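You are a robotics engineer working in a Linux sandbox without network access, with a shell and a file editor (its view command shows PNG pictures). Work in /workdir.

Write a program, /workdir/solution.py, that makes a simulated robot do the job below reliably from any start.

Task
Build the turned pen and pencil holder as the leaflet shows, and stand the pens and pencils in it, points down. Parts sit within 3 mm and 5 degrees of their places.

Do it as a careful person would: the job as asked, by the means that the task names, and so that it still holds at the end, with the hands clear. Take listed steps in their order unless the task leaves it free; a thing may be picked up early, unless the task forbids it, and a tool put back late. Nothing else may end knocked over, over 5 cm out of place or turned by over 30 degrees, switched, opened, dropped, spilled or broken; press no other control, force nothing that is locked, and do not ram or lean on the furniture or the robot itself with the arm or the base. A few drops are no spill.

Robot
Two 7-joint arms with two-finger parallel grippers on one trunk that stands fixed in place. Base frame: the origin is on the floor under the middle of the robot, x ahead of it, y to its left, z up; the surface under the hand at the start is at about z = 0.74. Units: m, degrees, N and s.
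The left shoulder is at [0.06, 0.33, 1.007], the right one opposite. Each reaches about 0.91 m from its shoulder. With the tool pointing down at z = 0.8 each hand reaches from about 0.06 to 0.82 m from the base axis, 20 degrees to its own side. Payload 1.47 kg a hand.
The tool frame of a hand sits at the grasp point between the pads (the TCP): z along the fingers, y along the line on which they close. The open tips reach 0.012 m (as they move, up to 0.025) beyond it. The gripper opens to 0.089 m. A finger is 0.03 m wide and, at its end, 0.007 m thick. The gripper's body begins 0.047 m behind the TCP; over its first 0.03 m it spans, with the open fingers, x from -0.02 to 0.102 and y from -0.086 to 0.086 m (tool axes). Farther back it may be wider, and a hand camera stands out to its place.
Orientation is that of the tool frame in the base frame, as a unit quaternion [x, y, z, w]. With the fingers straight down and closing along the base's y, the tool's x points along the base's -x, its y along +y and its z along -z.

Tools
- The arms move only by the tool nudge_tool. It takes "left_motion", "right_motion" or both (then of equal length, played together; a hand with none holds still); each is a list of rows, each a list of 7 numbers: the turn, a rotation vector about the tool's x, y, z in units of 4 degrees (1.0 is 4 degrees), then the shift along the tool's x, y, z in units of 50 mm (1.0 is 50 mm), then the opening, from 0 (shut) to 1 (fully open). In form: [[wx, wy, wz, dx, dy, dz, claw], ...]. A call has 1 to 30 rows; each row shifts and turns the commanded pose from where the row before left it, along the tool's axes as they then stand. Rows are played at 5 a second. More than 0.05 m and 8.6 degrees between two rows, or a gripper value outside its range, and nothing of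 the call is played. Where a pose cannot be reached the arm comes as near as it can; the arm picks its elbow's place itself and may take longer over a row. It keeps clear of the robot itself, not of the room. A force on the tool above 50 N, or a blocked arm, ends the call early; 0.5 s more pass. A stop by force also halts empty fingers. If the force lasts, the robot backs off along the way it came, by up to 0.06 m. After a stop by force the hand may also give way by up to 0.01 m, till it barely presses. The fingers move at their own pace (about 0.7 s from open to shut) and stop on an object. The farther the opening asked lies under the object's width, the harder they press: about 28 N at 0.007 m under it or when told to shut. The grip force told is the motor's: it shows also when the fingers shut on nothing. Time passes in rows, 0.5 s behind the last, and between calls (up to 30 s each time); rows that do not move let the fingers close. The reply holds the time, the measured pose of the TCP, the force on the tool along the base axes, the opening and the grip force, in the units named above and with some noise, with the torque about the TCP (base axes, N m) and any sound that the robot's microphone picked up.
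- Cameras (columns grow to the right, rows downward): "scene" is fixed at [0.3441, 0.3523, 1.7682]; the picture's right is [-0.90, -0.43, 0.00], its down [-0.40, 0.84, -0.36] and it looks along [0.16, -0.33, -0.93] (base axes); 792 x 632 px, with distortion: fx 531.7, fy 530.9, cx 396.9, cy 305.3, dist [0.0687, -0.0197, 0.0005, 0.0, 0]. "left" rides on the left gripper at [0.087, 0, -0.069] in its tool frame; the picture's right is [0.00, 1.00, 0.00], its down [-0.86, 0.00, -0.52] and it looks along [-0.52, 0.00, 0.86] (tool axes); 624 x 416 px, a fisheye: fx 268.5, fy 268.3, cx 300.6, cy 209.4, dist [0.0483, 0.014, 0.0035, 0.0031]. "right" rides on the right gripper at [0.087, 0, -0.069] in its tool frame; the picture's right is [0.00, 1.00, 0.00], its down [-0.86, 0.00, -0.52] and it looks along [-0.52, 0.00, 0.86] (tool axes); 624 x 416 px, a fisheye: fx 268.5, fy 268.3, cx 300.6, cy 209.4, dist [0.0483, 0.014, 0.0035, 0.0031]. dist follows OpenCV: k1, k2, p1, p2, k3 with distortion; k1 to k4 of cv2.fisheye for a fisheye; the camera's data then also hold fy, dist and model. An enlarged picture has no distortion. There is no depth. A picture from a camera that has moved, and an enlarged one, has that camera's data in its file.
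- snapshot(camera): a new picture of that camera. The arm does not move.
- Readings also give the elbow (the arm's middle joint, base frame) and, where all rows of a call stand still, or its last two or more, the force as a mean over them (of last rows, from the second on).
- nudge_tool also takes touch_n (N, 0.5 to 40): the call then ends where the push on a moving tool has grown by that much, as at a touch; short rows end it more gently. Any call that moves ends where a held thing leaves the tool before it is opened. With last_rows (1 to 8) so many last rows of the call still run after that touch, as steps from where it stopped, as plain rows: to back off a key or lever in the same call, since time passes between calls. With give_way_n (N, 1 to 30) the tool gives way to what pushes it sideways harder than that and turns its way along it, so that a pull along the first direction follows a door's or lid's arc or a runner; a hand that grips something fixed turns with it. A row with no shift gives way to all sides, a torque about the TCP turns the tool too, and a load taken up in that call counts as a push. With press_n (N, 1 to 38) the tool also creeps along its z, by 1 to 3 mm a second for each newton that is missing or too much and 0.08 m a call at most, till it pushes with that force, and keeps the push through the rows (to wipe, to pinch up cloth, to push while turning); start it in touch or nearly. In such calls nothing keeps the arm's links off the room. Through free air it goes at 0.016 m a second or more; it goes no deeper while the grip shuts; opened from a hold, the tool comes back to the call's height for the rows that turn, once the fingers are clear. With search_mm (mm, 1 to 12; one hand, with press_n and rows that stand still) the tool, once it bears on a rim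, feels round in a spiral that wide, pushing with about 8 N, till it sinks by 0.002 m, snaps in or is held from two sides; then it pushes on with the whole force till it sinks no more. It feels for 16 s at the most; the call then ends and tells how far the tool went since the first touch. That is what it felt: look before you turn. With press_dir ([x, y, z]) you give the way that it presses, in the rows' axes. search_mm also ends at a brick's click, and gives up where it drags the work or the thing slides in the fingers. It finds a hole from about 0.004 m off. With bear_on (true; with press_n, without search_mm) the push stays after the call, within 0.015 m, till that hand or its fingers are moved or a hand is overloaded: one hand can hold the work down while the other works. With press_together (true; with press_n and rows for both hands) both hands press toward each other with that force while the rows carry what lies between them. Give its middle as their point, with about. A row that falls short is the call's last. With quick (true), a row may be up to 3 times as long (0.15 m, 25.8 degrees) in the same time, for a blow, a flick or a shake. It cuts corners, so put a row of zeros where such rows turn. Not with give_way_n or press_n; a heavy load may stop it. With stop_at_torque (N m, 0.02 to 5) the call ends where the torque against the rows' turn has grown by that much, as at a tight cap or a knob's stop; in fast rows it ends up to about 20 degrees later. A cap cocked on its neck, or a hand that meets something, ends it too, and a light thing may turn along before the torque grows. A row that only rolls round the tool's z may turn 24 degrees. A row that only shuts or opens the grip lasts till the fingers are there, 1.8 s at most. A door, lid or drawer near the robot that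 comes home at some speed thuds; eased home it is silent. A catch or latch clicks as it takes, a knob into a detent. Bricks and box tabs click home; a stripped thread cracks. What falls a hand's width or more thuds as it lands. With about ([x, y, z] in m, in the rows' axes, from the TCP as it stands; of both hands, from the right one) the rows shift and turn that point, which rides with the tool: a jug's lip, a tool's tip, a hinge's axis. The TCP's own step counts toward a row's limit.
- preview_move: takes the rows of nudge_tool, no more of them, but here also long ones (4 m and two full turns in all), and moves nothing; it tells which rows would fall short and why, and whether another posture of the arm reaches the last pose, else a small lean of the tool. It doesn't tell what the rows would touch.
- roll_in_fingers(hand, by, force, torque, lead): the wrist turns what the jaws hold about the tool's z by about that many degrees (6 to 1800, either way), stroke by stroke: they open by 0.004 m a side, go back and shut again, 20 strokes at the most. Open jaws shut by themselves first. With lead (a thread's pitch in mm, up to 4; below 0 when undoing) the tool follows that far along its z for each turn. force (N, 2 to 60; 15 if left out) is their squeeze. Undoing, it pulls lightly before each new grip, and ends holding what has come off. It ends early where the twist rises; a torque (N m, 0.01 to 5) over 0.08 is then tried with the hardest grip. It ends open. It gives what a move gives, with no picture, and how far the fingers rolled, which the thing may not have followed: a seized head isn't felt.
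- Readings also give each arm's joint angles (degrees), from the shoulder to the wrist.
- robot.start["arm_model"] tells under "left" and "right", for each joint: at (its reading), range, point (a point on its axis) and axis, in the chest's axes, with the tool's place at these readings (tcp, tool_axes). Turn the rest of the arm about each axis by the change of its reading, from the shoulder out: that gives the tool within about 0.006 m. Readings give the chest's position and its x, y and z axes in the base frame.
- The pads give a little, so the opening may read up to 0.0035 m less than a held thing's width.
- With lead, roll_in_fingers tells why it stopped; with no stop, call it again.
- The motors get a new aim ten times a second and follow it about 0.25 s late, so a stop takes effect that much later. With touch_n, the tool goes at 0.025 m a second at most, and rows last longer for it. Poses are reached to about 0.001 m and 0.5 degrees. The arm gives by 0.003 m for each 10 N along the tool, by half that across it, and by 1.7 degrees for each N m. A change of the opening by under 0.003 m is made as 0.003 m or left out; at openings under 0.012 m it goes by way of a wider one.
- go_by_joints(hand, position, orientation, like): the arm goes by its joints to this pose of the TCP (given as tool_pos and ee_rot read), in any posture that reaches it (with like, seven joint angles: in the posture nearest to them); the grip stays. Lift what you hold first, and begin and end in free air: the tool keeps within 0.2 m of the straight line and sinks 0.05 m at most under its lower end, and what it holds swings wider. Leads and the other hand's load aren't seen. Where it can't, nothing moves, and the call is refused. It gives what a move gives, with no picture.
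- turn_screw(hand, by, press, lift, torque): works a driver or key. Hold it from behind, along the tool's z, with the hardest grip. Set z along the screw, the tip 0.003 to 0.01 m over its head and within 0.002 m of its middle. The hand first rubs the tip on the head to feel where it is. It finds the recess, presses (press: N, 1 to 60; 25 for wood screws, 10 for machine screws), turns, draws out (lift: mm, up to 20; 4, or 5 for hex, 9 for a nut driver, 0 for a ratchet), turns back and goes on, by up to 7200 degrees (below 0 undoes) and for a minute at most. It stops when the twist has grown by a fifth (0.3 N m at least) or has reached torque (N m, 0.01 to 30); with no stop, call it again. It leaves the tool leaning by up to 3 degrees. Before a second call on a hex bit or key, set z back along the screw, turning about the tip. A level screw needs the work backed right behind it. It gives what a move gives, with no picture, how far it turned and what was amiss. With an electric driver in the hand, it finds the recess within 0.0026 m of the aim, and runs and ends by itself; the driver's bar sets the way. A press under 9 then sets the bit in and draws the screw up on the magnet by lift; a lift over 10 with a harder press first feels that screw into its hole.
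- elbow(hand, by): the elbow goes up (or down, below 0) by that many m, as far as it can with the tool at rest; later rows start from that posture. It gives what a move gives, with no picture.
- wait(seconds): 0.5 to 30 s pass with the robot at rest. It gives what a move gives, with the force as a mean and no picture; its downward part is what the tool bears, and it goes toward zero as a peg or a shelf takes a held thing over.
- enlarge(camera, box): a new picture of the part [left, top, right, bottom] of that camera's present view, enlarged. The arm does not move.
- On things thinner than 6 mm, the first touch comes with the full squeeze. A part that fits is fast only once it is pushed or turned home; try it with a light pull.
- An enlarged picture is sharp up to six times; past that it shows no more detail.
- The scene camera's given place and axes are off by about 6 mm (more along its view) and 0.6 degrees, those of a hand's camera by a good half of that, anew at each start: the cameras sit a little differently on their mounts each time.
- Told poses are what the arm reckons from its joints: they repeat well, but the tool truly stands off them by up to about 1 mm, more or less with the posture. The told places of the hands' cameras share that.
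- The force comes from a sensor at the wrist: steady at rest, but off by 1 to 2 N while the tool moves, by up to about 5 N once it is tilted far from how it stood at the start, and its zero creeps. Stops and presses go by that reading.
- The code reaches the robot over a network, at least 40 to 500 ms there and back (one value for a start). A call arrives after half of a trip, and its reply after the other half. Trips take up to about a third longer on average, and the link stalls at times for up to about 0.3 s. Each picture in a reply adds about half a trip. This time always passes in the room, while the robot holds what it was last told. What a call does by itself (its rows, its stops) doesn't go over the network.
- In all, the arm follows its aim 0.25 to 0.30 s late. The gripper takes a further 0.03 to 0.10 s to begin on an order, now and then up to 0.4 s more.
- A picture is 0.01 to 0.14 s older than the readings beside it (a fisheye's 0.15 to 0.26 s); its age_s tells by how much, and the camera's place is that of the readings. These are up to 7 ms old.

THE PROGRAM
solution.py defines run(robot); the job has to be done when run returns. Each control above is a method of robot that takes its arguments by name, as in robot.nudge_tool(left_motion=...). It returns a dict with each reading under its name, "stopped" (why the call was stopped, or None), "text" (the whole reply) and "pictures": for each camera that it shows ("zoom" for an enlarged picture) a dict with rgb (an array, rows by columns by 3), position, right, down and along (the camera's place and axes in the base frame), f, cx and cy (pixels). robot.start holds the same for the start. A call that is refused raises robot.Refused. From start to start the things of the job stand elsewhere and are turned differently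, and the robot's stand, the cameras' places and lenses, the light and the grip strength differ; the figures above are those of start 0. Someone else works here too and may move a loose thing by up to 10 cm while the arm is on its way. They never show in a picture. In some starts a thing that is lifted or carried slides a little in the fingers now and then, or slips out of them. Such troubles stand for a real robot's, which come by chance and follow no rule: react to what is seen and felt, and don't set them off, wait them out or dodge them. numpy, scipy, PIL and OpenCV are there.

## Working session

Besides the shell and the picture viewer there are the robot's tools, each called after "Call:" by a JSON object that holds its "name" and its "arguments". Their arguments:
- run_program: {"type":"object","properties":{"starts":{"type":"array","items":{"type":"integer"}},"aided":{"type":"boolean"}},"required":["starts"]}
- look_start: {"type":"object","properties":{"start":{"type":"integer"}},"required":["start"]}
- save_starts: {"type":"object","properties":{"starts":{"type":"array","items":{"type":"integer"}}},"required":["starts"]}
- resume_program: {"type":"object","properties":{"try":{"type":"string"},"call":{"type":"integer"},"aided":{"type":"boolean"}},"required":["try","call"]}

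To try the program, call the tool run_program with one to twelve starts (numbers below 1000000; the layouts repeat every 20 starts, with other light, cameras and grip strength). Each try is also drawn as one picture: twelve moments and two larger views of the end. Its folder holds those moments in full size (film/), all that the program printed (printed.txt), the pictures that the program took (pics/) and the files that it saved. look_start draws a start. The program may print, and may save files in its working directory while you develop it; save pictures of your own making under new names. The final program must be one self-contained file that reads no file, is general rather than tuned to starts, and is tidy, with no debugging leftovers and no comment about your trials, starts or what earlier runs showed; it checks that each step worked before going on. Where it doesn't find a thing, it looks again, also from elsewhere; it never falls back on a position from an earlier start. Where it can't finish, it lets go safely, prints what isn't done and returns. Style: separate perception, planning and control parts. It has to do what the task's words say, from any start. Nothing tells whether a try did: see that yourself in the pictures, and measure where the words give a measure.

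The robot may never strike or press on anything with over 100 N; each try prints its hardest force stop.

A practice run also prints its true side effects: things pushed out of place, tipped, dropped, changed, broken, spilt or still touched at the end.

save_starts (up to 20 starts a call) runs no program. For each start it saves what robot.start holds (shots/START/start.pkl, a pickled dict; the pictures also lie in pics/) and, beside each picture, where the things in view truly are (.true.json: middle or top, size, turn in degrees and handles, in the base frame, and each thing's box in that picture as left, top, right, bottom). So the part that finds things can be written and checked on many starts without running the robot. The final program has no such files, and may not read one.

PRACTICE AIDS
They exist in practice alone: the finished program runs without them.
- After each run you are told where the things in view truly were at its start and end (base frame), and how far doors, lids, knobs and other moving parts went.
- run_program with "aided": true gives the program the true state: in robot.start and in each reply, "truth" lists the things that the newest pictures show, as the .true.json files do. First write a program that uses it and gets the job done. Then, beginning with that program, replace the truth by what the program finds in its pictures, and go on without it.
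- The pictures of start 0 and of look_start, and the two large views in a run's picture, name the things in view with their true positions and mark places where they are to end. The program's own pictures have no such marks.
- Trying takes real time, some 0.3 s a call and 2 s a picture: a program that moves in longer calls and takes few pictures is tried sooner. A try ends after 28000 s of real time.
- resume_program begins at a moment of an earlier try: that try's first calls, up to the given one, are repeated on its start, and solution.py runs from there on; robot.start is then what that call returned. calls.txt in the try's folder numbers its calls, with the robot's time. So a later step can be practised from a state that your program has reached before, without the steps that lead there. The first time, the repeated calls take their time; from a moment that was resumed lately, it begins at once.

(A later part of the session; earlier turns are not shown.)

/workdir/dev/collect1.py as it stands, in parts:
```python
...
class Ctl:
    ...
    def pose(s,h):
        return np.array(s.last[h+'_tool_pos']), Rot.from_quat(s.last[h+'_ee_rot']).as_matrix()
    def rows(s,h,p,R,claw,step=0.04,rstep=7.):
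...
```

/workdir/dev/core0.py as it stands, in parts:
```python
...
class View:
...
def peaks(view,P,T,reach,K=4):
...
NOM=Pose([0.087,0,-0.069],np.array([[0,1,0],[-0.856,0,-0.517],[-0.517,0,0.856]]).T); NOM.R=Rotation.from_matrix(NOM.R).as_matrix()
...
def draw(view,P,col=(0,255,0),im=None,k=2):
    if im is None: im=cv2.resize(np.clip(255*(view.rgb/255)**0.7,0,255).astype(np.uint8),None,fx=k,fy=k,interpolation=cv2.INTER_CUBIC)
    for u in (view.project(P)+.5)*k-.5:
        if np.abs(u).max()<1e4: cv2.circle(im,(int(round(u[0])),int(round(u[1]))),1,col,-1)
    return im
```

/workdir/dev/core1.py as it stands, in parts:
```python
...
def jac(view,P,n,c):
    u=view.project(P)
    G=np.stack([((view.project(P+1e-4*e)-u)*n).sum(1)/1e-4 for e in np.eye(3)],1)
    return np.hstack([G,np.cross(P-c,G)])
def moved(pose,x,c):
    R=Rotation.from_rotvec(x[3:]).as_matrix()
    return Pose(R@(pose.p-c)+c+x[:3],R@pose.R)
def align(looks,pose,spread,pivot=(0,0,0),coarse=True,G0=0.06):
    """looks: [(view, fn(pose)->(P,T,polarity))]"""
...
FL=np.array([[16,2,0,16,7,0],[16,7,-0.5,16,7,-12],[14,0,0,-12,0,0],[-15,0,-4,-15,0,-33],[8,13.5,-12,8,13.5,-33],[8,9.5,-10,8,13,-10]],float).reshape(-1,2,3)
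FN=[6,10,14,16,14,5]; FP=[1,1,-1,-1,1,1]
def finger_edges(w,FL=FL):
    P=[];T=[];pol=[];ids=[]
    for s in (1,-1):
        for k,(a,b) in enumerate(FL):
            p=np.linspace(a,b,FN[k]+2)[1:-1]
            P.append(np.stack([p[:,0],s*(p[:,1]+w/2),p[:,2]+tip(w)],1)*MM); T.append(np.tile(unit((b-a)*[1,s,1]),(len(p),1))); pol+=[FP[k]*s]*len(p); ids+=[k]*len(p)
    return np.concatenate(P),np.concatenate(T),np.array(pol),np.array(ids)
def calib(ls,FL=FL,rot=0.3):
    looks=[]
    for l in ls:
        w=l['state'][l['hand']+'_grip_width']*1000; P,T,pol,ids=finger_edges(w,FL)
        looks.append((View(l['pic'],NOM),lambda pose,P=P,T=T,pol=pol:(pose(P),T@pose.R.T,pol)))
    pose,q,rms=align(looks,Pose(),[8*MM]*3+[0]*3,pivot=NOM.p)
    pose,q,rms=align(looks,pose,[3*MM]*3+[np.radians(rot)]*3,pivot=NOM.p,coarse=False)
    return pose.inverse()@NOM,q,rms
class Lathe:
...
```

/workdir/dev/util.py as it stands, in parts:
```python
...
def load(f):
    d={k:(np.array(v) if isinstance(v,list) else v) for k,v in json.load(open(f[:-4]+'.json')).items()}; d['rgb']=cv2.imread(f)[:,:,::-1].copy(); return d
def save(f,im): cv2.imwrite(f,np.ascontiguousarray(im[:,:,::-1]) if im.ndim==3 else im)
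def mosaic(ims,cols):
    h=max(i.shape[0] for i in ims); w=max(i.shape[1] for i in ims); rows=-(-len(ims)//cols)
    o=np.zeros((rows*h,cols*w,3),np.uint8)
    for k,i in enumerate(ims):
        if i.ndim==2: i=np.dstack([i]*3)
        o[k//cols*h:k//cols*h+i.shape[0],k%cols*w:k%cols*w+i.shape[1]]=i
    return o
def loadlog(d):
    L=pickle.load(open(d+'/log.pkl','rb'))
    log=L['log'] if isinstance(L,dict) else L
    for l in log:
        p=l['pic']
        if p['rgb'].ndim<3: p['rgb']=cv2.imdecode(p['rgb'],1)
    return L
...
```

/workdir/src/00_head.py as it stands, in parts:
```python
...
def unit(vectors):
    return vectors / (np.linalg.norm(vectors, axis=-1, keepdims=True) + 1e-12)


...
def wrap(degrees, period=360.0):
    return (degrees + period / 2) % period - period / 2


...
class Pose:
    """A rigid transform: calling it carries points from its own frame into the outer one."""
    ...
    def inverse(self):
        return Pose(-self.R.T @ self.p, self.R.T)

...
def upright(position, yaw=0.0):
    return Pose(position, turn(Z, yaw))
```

View /workdir/dev/a.png

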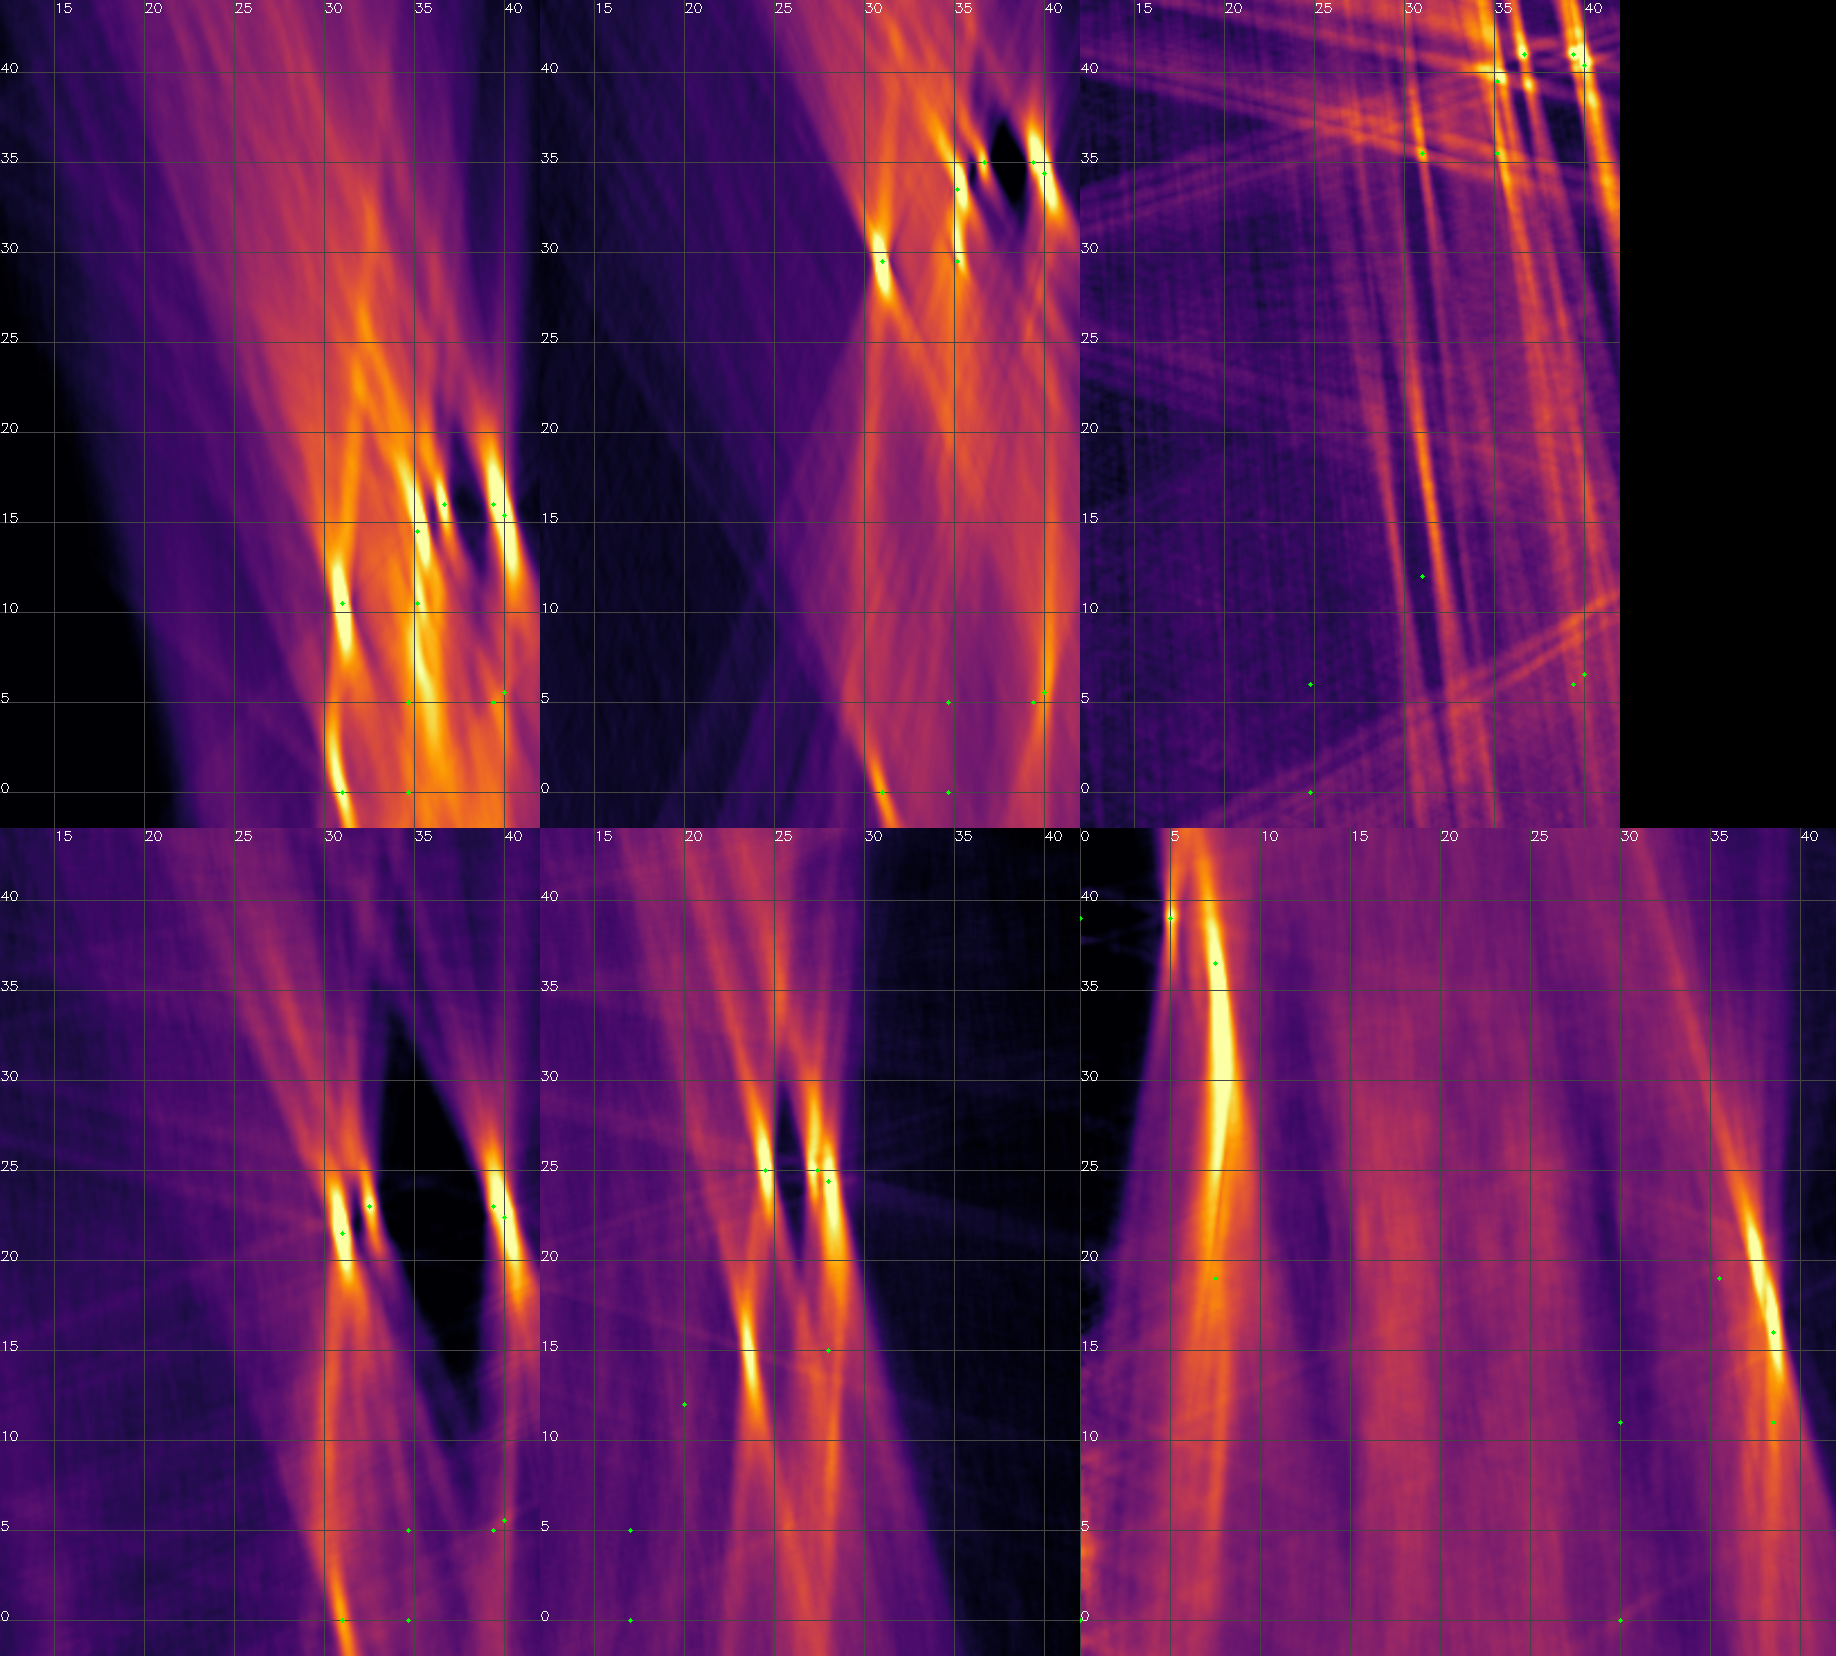

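```bash
cd /workdir && cat > dev/shapes1.py <<'EOF'
from core1 import *
def circle(cx,cy,r,z,n=None,ph=0):
    a=np.linspace(0,2*np.pi,n or int(12+r*1.6),endpoint=False)+ph; e=np.stack([np.cos(a),np.sin(a),0*a],1)
    return ([cx,cy,z]+r*e)*MM,np.cross(Z,e),e
def ray(P,C): return (P[:,None]+unit(C-P)[:,None]*(np.cumsum(np.linspace(0.6,2.2,60))*MM)[:,None])/MM
class Gen:
    """curves(): list of (P,T,{param:displacement})"""
    def __init__(s,par): s.par=par
    def look(s,view):
        def fn(pose):
            C=pose.inverse()(view.pose.p); cs=s.curves(C); P=np.concatenate([c[0] for c in cs]); T=np.concatenate([c[1] for c in cs])
            ok=~s.inside(ray(P,C)).any(1); D={}; i=0
            for c in cs:
                for k,d in c[2].items(): D.setdefault(k,np.zeros_like(P))[i:i+len(c[0])]+=d
                i+=len(c[0])
            return pose(P[ok]),T[ok]@pose.R.T,np.zeros(ok.sum()),{k:d[ok]@pose.R.T for k,d in D.items()}
        return view,fn
class GLathe(Gen):
    def __init__(s,par,verts,smooth=(),z0=0):
        s.par=par; s.verts=verts; s.smooth=smooth
    def val(s,v):
        if isinstance(v,tuple): return v[0]+s.par[v[1]]
        return s.par[v] if isinstance(v,str) else v
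    def key(s,v): return v[1] if isinstance(v,tuple) else v if isinstance(v,str) else None
    def build(s): s.lat=Lathe([(s.val(r),s.val(z)) for r,z in s.verts],[])
    def inside(s,X):
        m=s.lat.mask; r=np.clip(np.hypot(X[...,0],X[...,1])*5+.5,0,m.shape[1]-1).astype(int); z=np.clip(X[...,2]*5+5.5,0,m.shape[0]-1).astype(int); return m[z,r]>0
    def curves(s,C):
        s.build(); out=[]
        for k,(r,z) in enumerate(s.verts):
            if s.val(r)<0.5 or k in s.smooth: continue
            P,T,e=circle(0,0,s.val(r),s.val(z),ph=k); D={}
            if s.key(r): D[s.key(r)]=e
            if s.key(z): D[s.key(z)]=Z+0*e
            out.append((P,T,D))
        rho=np.hypot(C[0],C[1])/MM; az=np.arctan2(C[1],C[0])
        for k in range(len(s.verts)-1):
            a,b=s.lat.prof[k],s.lat.prof[k+1]; d=b-a; L=np.linalg.norm(d)
            if d[1]<2.5: continue
            c=(a[0]+d[0]/d[1]*(C[2]/MM-a[1]))/rho
            if abs(c)>=0.95: continue
            f=np.linspace(0,1,int(L/2.5)+3)[1:-1,None]; p=a+f*d
            for sg in (1,-1):
                ph=az+sg*np.arccos(c); M=np.array([[np.cos(ph),np.sin(ph),0],[0,0,1]]); D={}
                for v,w in ((s.verts[k],1-f),(s.verts[k+1],f)):
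                    if s.key(v[0]): D[s.key(v[0])]=D.get(s.key(v[0]),0)+w*M[0]
                    if s.key(v[1]): D[s.key(v[1])]=D.get(s.key(v[1]),0)+w*M[1]
                out.append((p@M*MM,np.tile(d/L@M,(len(p),1)),D))
        return out
class GTop(GLathe):
    def holes(s): return [(s.par['hR']*np.cos(a),s.par['hR']*np.sin(a),'b' if i%2==0 else 's',a) for i,a in enumerate(np.arange(6)*np.pi/3)]
    def inside(s,X):
        m=GLathe.inside(s,X); p=s.par
        for x,y,k,a in s.holes(): m&=np.hypot(X[...,0]-x,X[...,1]-y)>0.3+np.interp(X[...,2],[p['hz'],p['tz']],[p[k+'r'],p[k+'c']])
        return m
    def curves(s,C):
        out=GLathe.curves(s,C); p=s.par
        for x,y,k,a in s.holes():
            for r,z in ((k+'c','tz'),(k+'r','hz'),(k+'r',0)):
                P,T,e=circle(x,y,p[r],s.val(z)); D={r:e,'hR':[np.cos(a),np.sin(a),0]+0*e}
                if z: D[z]=Z+0*e
                out.append((P,T,D))
        return out
class GBase(Gen):
    def inside(s,X):
        p=s.par; q=np.abs(X[...,:2])-[p['L']-p['rc'],p['W']-p['rc']]; d=np.linalg.norm(np.maximum(q,0),axis=-1)-p['rc']
        m=(X[...,2]<p['H']-.2)&(d<np.interp(X[...,2],[p['Hc'],p['H']],[0,-p['ch']])-.3)
        for k in 'BS': m&=(np.hypot(X[...,0]-p[k+'x'],X[...,1])>0.3+np.interp(X[...,2],[p[k+'cz'],p['H']],[p[k+'r'],p[k+'c']]))|(X[...,2]<p[k+'z']-.3)
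        return m
    def curves(s,C):
        p=s.par; out=[]
        for ins,z in ((1,'H'),(0,'Hc'),(0,'Hb')):
          for sx,sy in itertools.product((1,-1),(1,-1)):
            a=np.concatenate([[0],np.linspace(0,np.pi/2,14),[np.pi/2]*9]); e=np.stack([np.cos(a),np.sin(a),0*a],1); fx=np.r_[np.ones(15),np.linspace(.9,.05,9)]; fy=np.r_[.5,np.ones(23)]
            c=np.stack([fx*(p['L']-p['rc']),fy*(p['W']-p['rc']),p[z]+0*a],1); S=np.array([sx,sy,1])
            D={'L':fx[:,None]*X*S,'W':fy[:,None]*Y*S,'rc':(e-np.stack([fx,fy,0*a],1))*S,z:Z+0*e}
            if ins: D['ch']=-e*S
            out.append(((c+e*(p['rc']-ins*p['ch']))*S*MM,np.cross(Z,e*S),D))
        for k in 'BS':
            for r,z in ((k+'c','H'),(k+'r',k+'cz'),(k+'r',k+'z')):
                P,T,e=circle(p[k+'x'],0,p[r],p[z]); out.append((P,T,{r:e,z:Z+0*e,k+'x':X+0*e}))
        return out
par=dict(R=40,Rc=39.4,zc=-0.6,r1=36.7,r2=35.2,z2=-1.5,z3=-5.5,Rb=31,Rs=34.7,zs=5,zs2=5.6,rimc=32.5,rimz=-1.5,
 f1=35,f1z=6,f2=38,f2z=8.8,f3=31,f3z=20,f4=29,f4z=14,
 dR=28,dc=27.2,dcz=24.2,di=24.5,di2=23.5,di2z=14.7,dz=10,dlow=22,dlz=5,
 tR=38.5,tz0=11,tz1=16,tc=35.5,tz=19,kr=7.5,kz=36,kt=5,kb=5.5,kbz=25,pr=30,hR=21.3,hz=17.6,br=6.1,bc=7.5,sr=4.5,sc=5.8,
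 L=95,W=55,rc=45,ch=2,H=20,Hc=18,Hb=0,Bx=-38,Br=25.3,Bc=27,Bcz=18.4,Bz=14,Sx=53,Sr=17.5,Sc=19,Scz=18.5,Sz=15)
def ringtop(h): return [('R',(h,'zc')),('Rc',h),('r1',h),('r2',(h,'z2')),('r2',(h,'z3')),('Rb',(h,'z3'))]
low=[('Rb',0),('Rs',0),('Rs','zs'),('Rc','zs'),('R','zs2')]
SH={'walnut band':GLathe(par,low+ringtop(16)),'red band':GLathe(par,low+ringtop(16)),'tall maple ring':GLathe(par,low+ringtop(35)),
'cup foot':GLathe(par,[(0,0),(24.8,0),(24.8,6),('f1','f1z'),('f2','f2z')]+ringtop(41)+[('f3','f3z'),('f4','f4z'),(0,14)]),
'grooved cup rim':GLathe(par,low+[('R',(23,'zc')),('Rc',23),('rimc',23),('Rb',(23,'rimz'))]),
'paper clip dish':GLathe(par,[(0,0),(17,0),(17,5),('dlow','dlz'),('dR','dz'),('dR','dcz'),('dc',25),('di',25),('di2','di2z'),(0,9)]),
'drilled top':GTop(par,[(0,0),('pr',0),('pr','tz0'),('tR','tz0'),('tR','tz1'),('tc','tz'),('kb','tz'),('kr','kbz'),('kr','kz'),('kt',39),(0,39)]),
'desk base':GBase(par)}
EOF
cat > dev/bundle.py <<'EOF'
from shapes1 import *
import scipy.sparse as sp, scipy.sparse.linalg as spl
V,M=pickle.load(open('dev/views.pkl','rb')); M={k:Pose(*v) for k,v in M.items()}
items=[]
for n,vs in V.items():
    for d in vs:
        d['tool']=Pose(*d['tool']); v=View(d['pic'],d['tool']@M[d['run'],d['hand']]); p0=upright([*d['c'][:2],0.74],d['yaw'])
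        best=None
        for dy in ([0,60,30,90] if n=='drilled top' else [0]):
            p,q,rms=align([SH[n].look(v)],upright(p0.p,d['yaw']+dy),[5*MM,5*MM,3*MM,0,0,0.03*(n in('desk base','drilled top'))])
            if best is None or q>best[1]: best=(p,q,dy)
        if n in('desk base','drilled top'): print(n,d['run'][-2:],np.round((best[0].p-p0.p)/MM,1),round(best[1],2),best[2],round(wrap(best[0].yaw-d['yaw']),1))
        items.append(dict(n=n,d=d,view=v,pose=best[0],truth=p0.p,key=(d['run'],d['hand'])))
fing=[]
for r in RUNS:
    for l in loadlog(r)['log']:
        if l['tag']=='fingers': fing.append(dict(key=(r,l['hand']),view=View(l['pic'],NOM),w=l['state'][l['hand']+'_grip_width']*1000))
s0=pickle.load(open('shots/0/start.pkl','rb'))
for h in HANDS: fing.append(dict(key=('0',h),view=View(s0['pictures'][h],NOM),w=s0[h+'_grip_width']*1000))
par0=dict(par); FL0=FL.copy(); FLc=FL.copy(); tipk=np.zeros(3)
def tipbasis(w): return np.array([w<35,35<=w<70,w>=70],float)
for it in range(7):
    idx={}; rows=[];cols=[];vals=[];rhs=[]; nr=0
    def add(r,wt,blocks):
        global nr
        r=np.atleast_1d(r); wt=np.broadcast_to(wt,r.shape); rr=nr+np.arange(len(r)); nr+=len(r); rhs.append(r*wt)
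        for k,B in blocks.items():
            B=np.asarray(B,float).reshape(len(r),-1)
            for j in range(B.shape[1]): rows.append(rr); cols.append(np.full(len(r),idx.setdefault((k,j),len(idx)))); vals.append(B[:,j]*wt)
    def match(view,P,T,pol,width):
        sc=view.focal[0]/np.linalg.norm(P.mean(0)-view.pose.p)*MM
        u,n,off,st,sg=peaks(view,P,T,int(max(4,1.5*sc)),6); st=np.where(pol[:,None]*sg<0,0,st); wd=max(width*sc,.7)
        q=st/(st+.06)*np.exp(-.5*(off/wd)**2); k=q.argmax(1); i=np.arange(len(P)); return n,off[i,k],np.sqrt(q[i,k])/wd/1.5
    wd=[.6,.5,.4,.3,.25,.2,.2][it]
    for i,e in enumerate(items):
        v=e['view']; P,T,pol,D=SH[e['n']].look(v)[1](e['pose']); n,off,wt=match(v,P,T,pol,wd); J=jac(v,P,n,e['pose'].p); G=J[:,:3]
        Rt=e['d']['tool'].R; Jc=jac(v,P,n,v.pose.p)
        add(off,wt,{('obj',i):J,('cam',e['key']):-np.hstack([Jc[:,:3]@Rt,Jc[:,3:]@Rt]),**{('par',k):(G*d).sum(1)*MM for k,d in D.items()}})
        o=(e['d']['run'],e['n'])
        add(e['truth']-e['pose'].p,1/(np.array([.7,.7,.6])*MM),{('obj',i):np.eye(6)[:3],('off',o):np.eye(3)})
        add(np.zeros(3),1/(np.array([.4,.4,.05])*MM),{('off',o):np.eye(3)})
        add(np.r_[-np.cross(Z,e['pose'].R[:,2])[:2],0],[1/.0012,1/.0012,1],{('obj',i):np.eye(6)[3:]})
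    res=[]
    for i,f in enumerate(fing):
        v=f['view']; v.pose=M[f['key']]; P,T,pol,ids=finger_edges(f['w']+f.get('dw',0),FLc); P=P+Z*MM*(tipk@tipbasis(f['w'])); n,off,wt=match(v,P,T,pol,wd); Jc=jac(v,P,n,v.pose.p); G=Jc[:,:3]*np.where(P[:,1:2]>0,[1,1,1],[1,-1,1])*MM
        B={('cam',f['key']):-Jc,('w',i):G[:,1]/2,('tip',0):G[:,2:]*tipbasis(f['w'])}
        fr=np.tile(np.concatenate([np.linspace(0,1,k+2)[1:-1] for k in FN]),2)[:,None]
        for k in range(len(FL)): B['fl',k]=np.hstack([G*(1-fr),G*fr])*(ids==k)[:,None]
        add(off,wt,B); add(-f.get('dw',0),1/.15,{('w',i):1}); res.append(np.sqrt((wt**2*off**2).sum()/(wt**2).sum()))
    for k in range(len(FL)):
        d=(FL0[k]-FLc[k]).ravel(); add(d,1/1.0,{('fl',k):np.eye(6)}); add(d[:3]-d[3:],1/.25,{('fl',k):np.hstack([np.eye(3),-np.eye(3)])})
    add(-tipk,1/np.array([.5,.5,.01]),{('tip',0):np.eye(3)})
    for k,m in M.items(): add(np.r_[NOM.p-m.p,-Rotation.from_matrix(m.R@NOM.R.T).as_rotvec()],1/np.r_[[3.5*MM]*3,[np.radians(.35)]*3],{('cam',k):np.eye(6)})
    for k in par: add(par0[k]-par[k],1/(.02 if k in('R','L','W','H','dR') else .1 if k=='tR' else 1.0),{('par',k):1})
    A=sp.csr_matrix((np.concatenate(vals),(np.concatenate(rows),np.concatenate(cols)))); b=np.concatenate(rhs)
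    H=(A.T@A).toarray(); x=np.linalg.solve(H,A.T@b); get=lambda k,n:np.array([x[idx[k,j]] for j in range(n)])
    for k in M: d=get(('cam',k),6); M[k]=Pose(M[k].p+d[:3],Rotation.from_rotvec(d[3:]).as_matrix()@M[k].R)
    for i,e in enumerate(items): e['pose']=moved(e['pose'],get(('obj',i),6),e['pose'].p); e['view'].pose=e['d']['tool']@M[e['key']]
    for i,f in enumerate(fing): f['dw']=f.get('dw',0)+get(('w',i),1)[0]
    for k in par: par[k]+=get(('par',k),1)[0]
    for k in range(len(FL)): FLc[k]+=get(('fl',k),6).reshape(2,3)
    tipk+=get(('tip',0),3)
    E=np.array([e['pose'].p-e['truth'] for e in items])/MM; print(it,'finger rms',np.mean(res).round(2),'obj err',E.mean(0),E.std(0))
sd=np.sqrt(np.diag(np.linalg.inv(H)))
print(' '.join('%s=%.2f%s'%(k,v,'?' if sd[idx[('par',k),0]]>.3 else '') for k,v in par.items())); print(np.round(FLc,2).tolist(),tipk)
D=np.array([np.r_[(m.p-NOM.p)/MM,Rotation.from_matrix(m.R@NOM.R.T).as_rotvec(degrees=True)] for m in M.values()]); print('mount mean',D.mean(0),'std',D.std(0))
print('dw',[np.mean([f['dw'] for f in fing if tipbasis(f['w'])[j]]).round(2) for j in range(3)],np.std([f['dw'] for f in fing]))
pickle.dump((par,FLc,tipk,{k:(m.p,m.R) for k,m in M.items()}),open('dev/bundle.pkl','wb'))
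ims=[]
for n,j in [('desk base',0),('desk base',3),('drilled top',0),('drilled top',-1)]:
    e=[e for e in items if e['n']==n][j]; ims.append(draw(e['view'],SH[n].look(e['view'])[1](e['pose'])[0],k=1.5,col=(0,255,255))[90:-90,40:-40])
save('dev/a.png',mosaic(ims,2))
EOF
time python3 dev/bundle.py
```

```text
desk base 20 [ 0.5 -0.1 -3. ] 0.35 0 -0.2
desk base 20 [ 0.3 -0.1 -2.6] 0.36 0 -0.0
desk base 20 [-0.2 -0.1 -3.4] 0.34 0 -0.1
desk base 20 [ 1.5 -0.9 -2.3] 0.3 0 -0.1
desk base 20 [ 0.3 -0.4 -3.7] 0.33 0 -0.3
desk base 20 [-0.1  0.2 -3.8] 0.39 0 0.1
desk base 20 [-0.5  0.6 -3.6] 0.4 0 -0.2
desk base 20 [ 0.3 -0.1 -3.1] 0.38 0 0.0
desk base 20 [-0.3  0.5 -1.9] 0.32 0 -1.5
desk base 20 [ 0.7  0.2 -4.1] 0.37 0 -0.1
desk base 23 [-0.2  0.1 -3.2] 0.35 0 -0.2
desk base 23 [ 0.2 -0.5 -2.6] 0.36 0 -0.1
desk base 23 [-0.3  0.2 -3.3] 0.36 0 -0.1
desk base 23 [ 0.7 -1.4 -2.6] 0.29 0 -0.3
desk base 23 [-0.5 -0.8 -3.4] 0.33 0 -0.3
desk base 23 [ 1.2  0.6 -3.1] 0.33 0 -0.0
desk base 23 [ 0.8  1.1 -2.8] 0.36 0 -0.2
desk base 23 [ 1.2  0.2 -2.6] 0.35 0 -0.2
desk base 23 [ 3.4  1.6 -2.2] 0.31 0 -0.2
desk base 23 [ 2.2  0.8 -3.2] 0.33 0 -0.1
desk base 24 [-0.3  0.8 -3. ] 0.38 0 -0.4
desk base 24 [-0.4  1.1 -2.9] 0.35 0 -0.3
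desk base 24 [-0.2  1.  -2.9] 0.39 0 -0.2
desk base 24 [ 1.5  0.8 -2. ] 0.38 0 -0.2
desk base 24 [-0.5  0.6 -3.7] 0.35 0 -0.3
desk base 28 [ 0.1  0.2 -3. ] 0.33 0 0.3
desk base 28 [ 0.   0.5 -3.3] 0.36 0 -0.0
desk base 28 [ 0.   0.2 -2.5] 0.34 0 0.0
desk base 28 [ 2.1  1.3 -3.5] 0.31 0 -0.0
desk base 28 [ 0.5  0.4 -3.3] 0.33 0 0.1
desk base 33 [-1.4  0.8 -3. ] 0.4 0 0.2
desk base 33 [-1.3  0.8 -3.1] 0.36 0 0.1
desk base 33 [-1.6  0.7 -2.9] 0.38 0 0.0
desk base 33 [-0.5  1.1 -4. ] 0.35 0 0.2
desk base 33 [-1.7  0.3 -3.6] 0.37 0 0.1
desk base 38 [-0.3  0.5 -3.1] 0.39 0 -0.3
desk base 38 [-0.1  0.4 -3. ] 0.4 0 -0.5
desk base 38 [ 0.3  0.8 -2.7] 0.43 0 -0.3
desk base 38 [-0.2  1.  -3.8] 0.4 0 -0.4
drilled top 21 [ 1.6  0.8 -0. ] 0.49 0 -0.1
drilled top 21 [1.1 1.2 0.8] 0.5 0 -0.0
drilled top 21 [1.7 0.3 0. ] 0.48 0 0.0
drilled top 21 [2.2 1.3 0.1] 0.5 0 -0.1
drilled top 22 [ 1.4  0.6 -0.5] 0.47 0 0.0
drilled top 22 [ 0.5  1.8 -0.4] 0.48 0 0.0
drilled top 22 [ 0.9 -0.4 -0.6] 0.49 0 -0.0
drilled top 22 [2.5 1.5 0.9] 0.47 0 0.0
drilled top 22 [ 2.5  0.6 -1.3] 0.49 0 0.0
drilled top 25 [ 0.1 -0.9 -0.7] 0.49 0 -0.3
drilled top 25 [-0.4 -0.4 -0.9] 0.5 0 -0.2
drilled top 25 [ 0.1 -1.4 -1. ] 0.5 0 -0.4
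drilled top 25 [ 1.5 -0.1 -0.5] 0.48 0 -0.3
drilled top 25 [ 0.7 -0.8 -1.3] 0.51 0 -0.4
drilled top 26 [-0.5 -0.7 -1.3] 0.47 0 0.5
drilled top 26 [-0.4 -1.1 -1.6] 0.48 0 0.4
drilled top 26 [-0.6 -0.1 -1.7] 0.48 0 0.4
drilled top 26 [ 1.4 -0.5 -2. ] 0.43 0 0.2
drilled top 26 [-0.6 -0.4 -2.6] 0.49 0 0.3
drilled top 0 [1.  0.4 0.5] 0.53 0 -0.1
drilled top 0 [2.9 1.8 2.7] 0.46 0 -0.0
0 finger rms 1.31 obj err [ 0.0735 -0.0448  0.0145] [0.3827 0.3581 0.3487]
1 finger rms 0.4 obj err [ 0.0819 -0.0745  0.0118] [0.3763 0.3588 0.3396]
2 finger rms 0.31 obj err [ 0.095  -0.1024  0.0096] [0.3819 0.3704 0.3564]
3 finger rms 0.26 obj err [ 0.1132 -0.1332  0.0088] [0.3961 0.3838 0.3942]
4 finger rms 0.23 obj err [ 0.1228 -0.1536  0.0078] [0.4046 0.394  0.4222]
5 finger rms 0.21 obj err [ 0.1325 -0.169   0.0085] [0.4147 0.4074 0.4441]
6 finger rms 0.2 obj err [ 0.1342 -0.1719  0.0085] [0.4116 0.4083 0.4524]
R=40.01 Rc=39.92 zc=-0.49 r1=36.60 r2=35.38 z2=-1.13 z3=-5.37 Rb=30.98 Rs=34.06 zs=5.40 zs2=5.65 rimc=32.52 rimz=-1.34 f1=35.85? f1z=6.13? f2=38.34 f2z=8.84 f3=30.87 f3z=19.90 f4=29.23 f4z=15.32? dR=28.00 dc=27.00 dcz=23.97 di=24.45 di2=23.47 di2z=14.95 dz=9.30 dlow=22.02? dlz=5.02? tR=38.45 tz0=15.98 tz1=16.78 tc=35.24 tz=21.98 kr=7.54 kz=35.54 kt=4.99 kb=6.25 kbz=26.38 pr=28.11 hR=21.19 hz=20.78 br=6.04 bc=7.27 sr=4.43 sc=5.67 L=94.99 W=55.02 rc=45.42 ch=2.99 H=20.00 Hc=16.90 Hb=3.50? Bx=-38.06 Br=25.45 Bc=26.98 Bcz=18.22 Bz=18.20 Sx=52.04 Sr=17.39 Sc=18.98 Scz=18.49 Sz=18.47
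[[[15.41, 2.0, -1.55], [15.41, 7.0, -1.56]], [[15.79, 7.04, -0.5], [16.02, 7.09, -12.0]], [[14.0, 0.1, -1.08], [-12.0, 0.09, -1.1]], [[-14.44, 0.08, -4.0], [-14.46, 0.08, -33.0]], [[7.84, 14.05, -12.0], [7.96, 14.07, -33.0]], [[6.84, 9.47, -10.05], [6.77, 12.97, -10.12]]] [-0.0011  0.0054 -0.0005]
mount mean [-0.2178 -0.7218 -0.1546 -0.0286  0.0078  0.0043] std [2.4255 2.3736 3.3945 0.2213 0.2456 0.2112]
dw [np.float64(-0.01), np.float64(0.02), np.float64(-0.01)] 0.1102454536560904
real	0m33.212s
user	0m51.603s
sys	0m2.852s
```

View /workdir/dev/a.png

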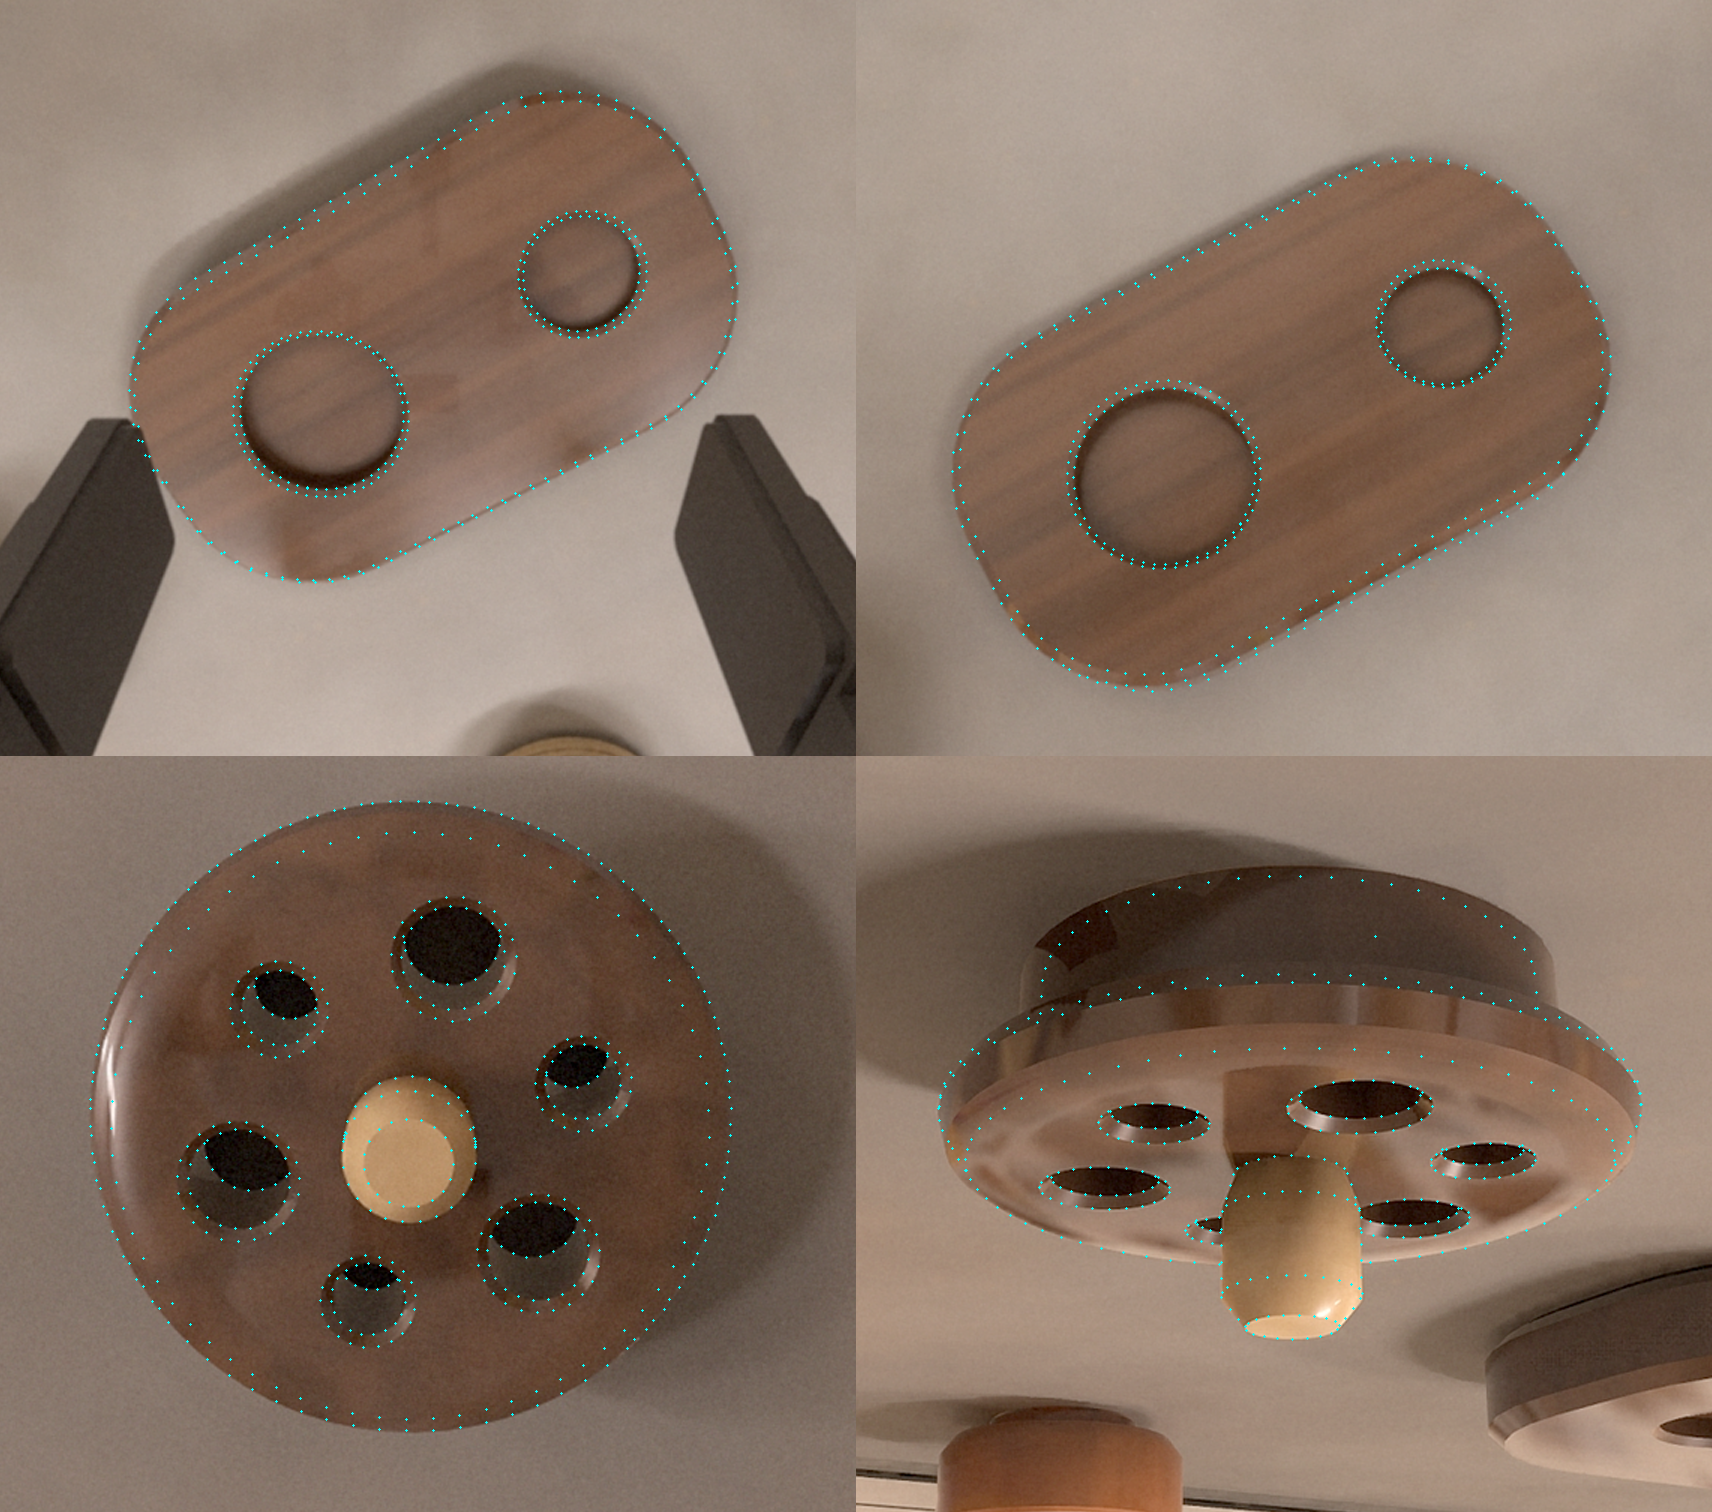

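```bash
cd /workdir
cat > dev/t13.py <<'EOF'
from shapes1 import *
p2,FLc,tipk,M=pickle.load(open('dev/bundle.pkl','rb')); par.update(p2); M={k:Pose(*v) for k,v in M.items()}
V,_=pickle.load(open('dev/views.pkl','rb'))
LL={r:loadlog(r) for r in RUNS}
for sel in ([0,1,2],[0,2],[0],[2]):
    E=[];D=[]
    for r in RUNS:
        for h in HANDS:
            ls=[l for l in LL[r]['log'] if l['tag']=='fingers' and l['hand']==h]
            m,q,rms=calib([ls[i] for i in sel],FLc); D.append(np.r_[(m.p-M[r,h].p)/MM,Rotation.from_matrix(m.R@M[r,h].R.T).as_rotvec(degrees=True),q])
            for n,vs in V.items():
                for d in vs:
                    if d['run']==r and d['hand']==h:
                        p0=upright([*d['c'][:2],0.74],d['yaw']); p,q,rms=align([SH[n].look(View(d['pic'],Pose(*d['tool'])@m))],p0,[3*MM]*3+[0,0,0.02],coarse=False); E.append((p.p-p0.p)/MM)
    print(sel,np.std(D,0),np.min(D,0)[-1],np.mean(E,0),np.std(E,0),np.abs(E).max(0))
g=pickle.load(open('runs/006_start0/log.pkl','rb'))
ims=[(255*(l['pic']['rgb']/255)**0.75).astype(np.uint8) for l in g if l['tag'] in('turned pen pre','turned pen held','turned pen side','green pencil pre','green pencil held','green pencil side')]
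save('dev/a.png',mosaic(ims,3))
EOF
python3 dev/t13.py
```

```text
[0, 1, 2] [0.1862 0.1771 0.2882 0.0626 0.1522 0.0556 0.0224] 0.7303893347472372 [ 0.0627 -0.1954 -0.0085] [0.4878 0.4419 0.7503] [1.1912 1.2467 2.4505]
[0, 2] [0.1986 0.1911 0.3514 0.0669 0.1757 0.0609 0.0231] 0.7290152481977719 [ 0.0603 -0.1928  0.048 ] [0.5252 0.4464 0.7569] [1.2177 1.1654 2.4091]
[0] [0.3942 0.2387 0.4806 0.0946 0.227  0.0969 0.0253] 0.7871931802769702 [ 0.0452 -0.0764 -0.0005] [0.5327 0.4568 1.0911] [1.4073 1.1614 3.4294]
[2] [0.2248 0.3385 0.3585 0.1005 0.1982 0.1097 0.0276] 0.7034594986839802 [ 0.0333 -0.143   0.0692] [0.5168 0.4694 0.8786] [1.4718 1.2345 3.0277]
```

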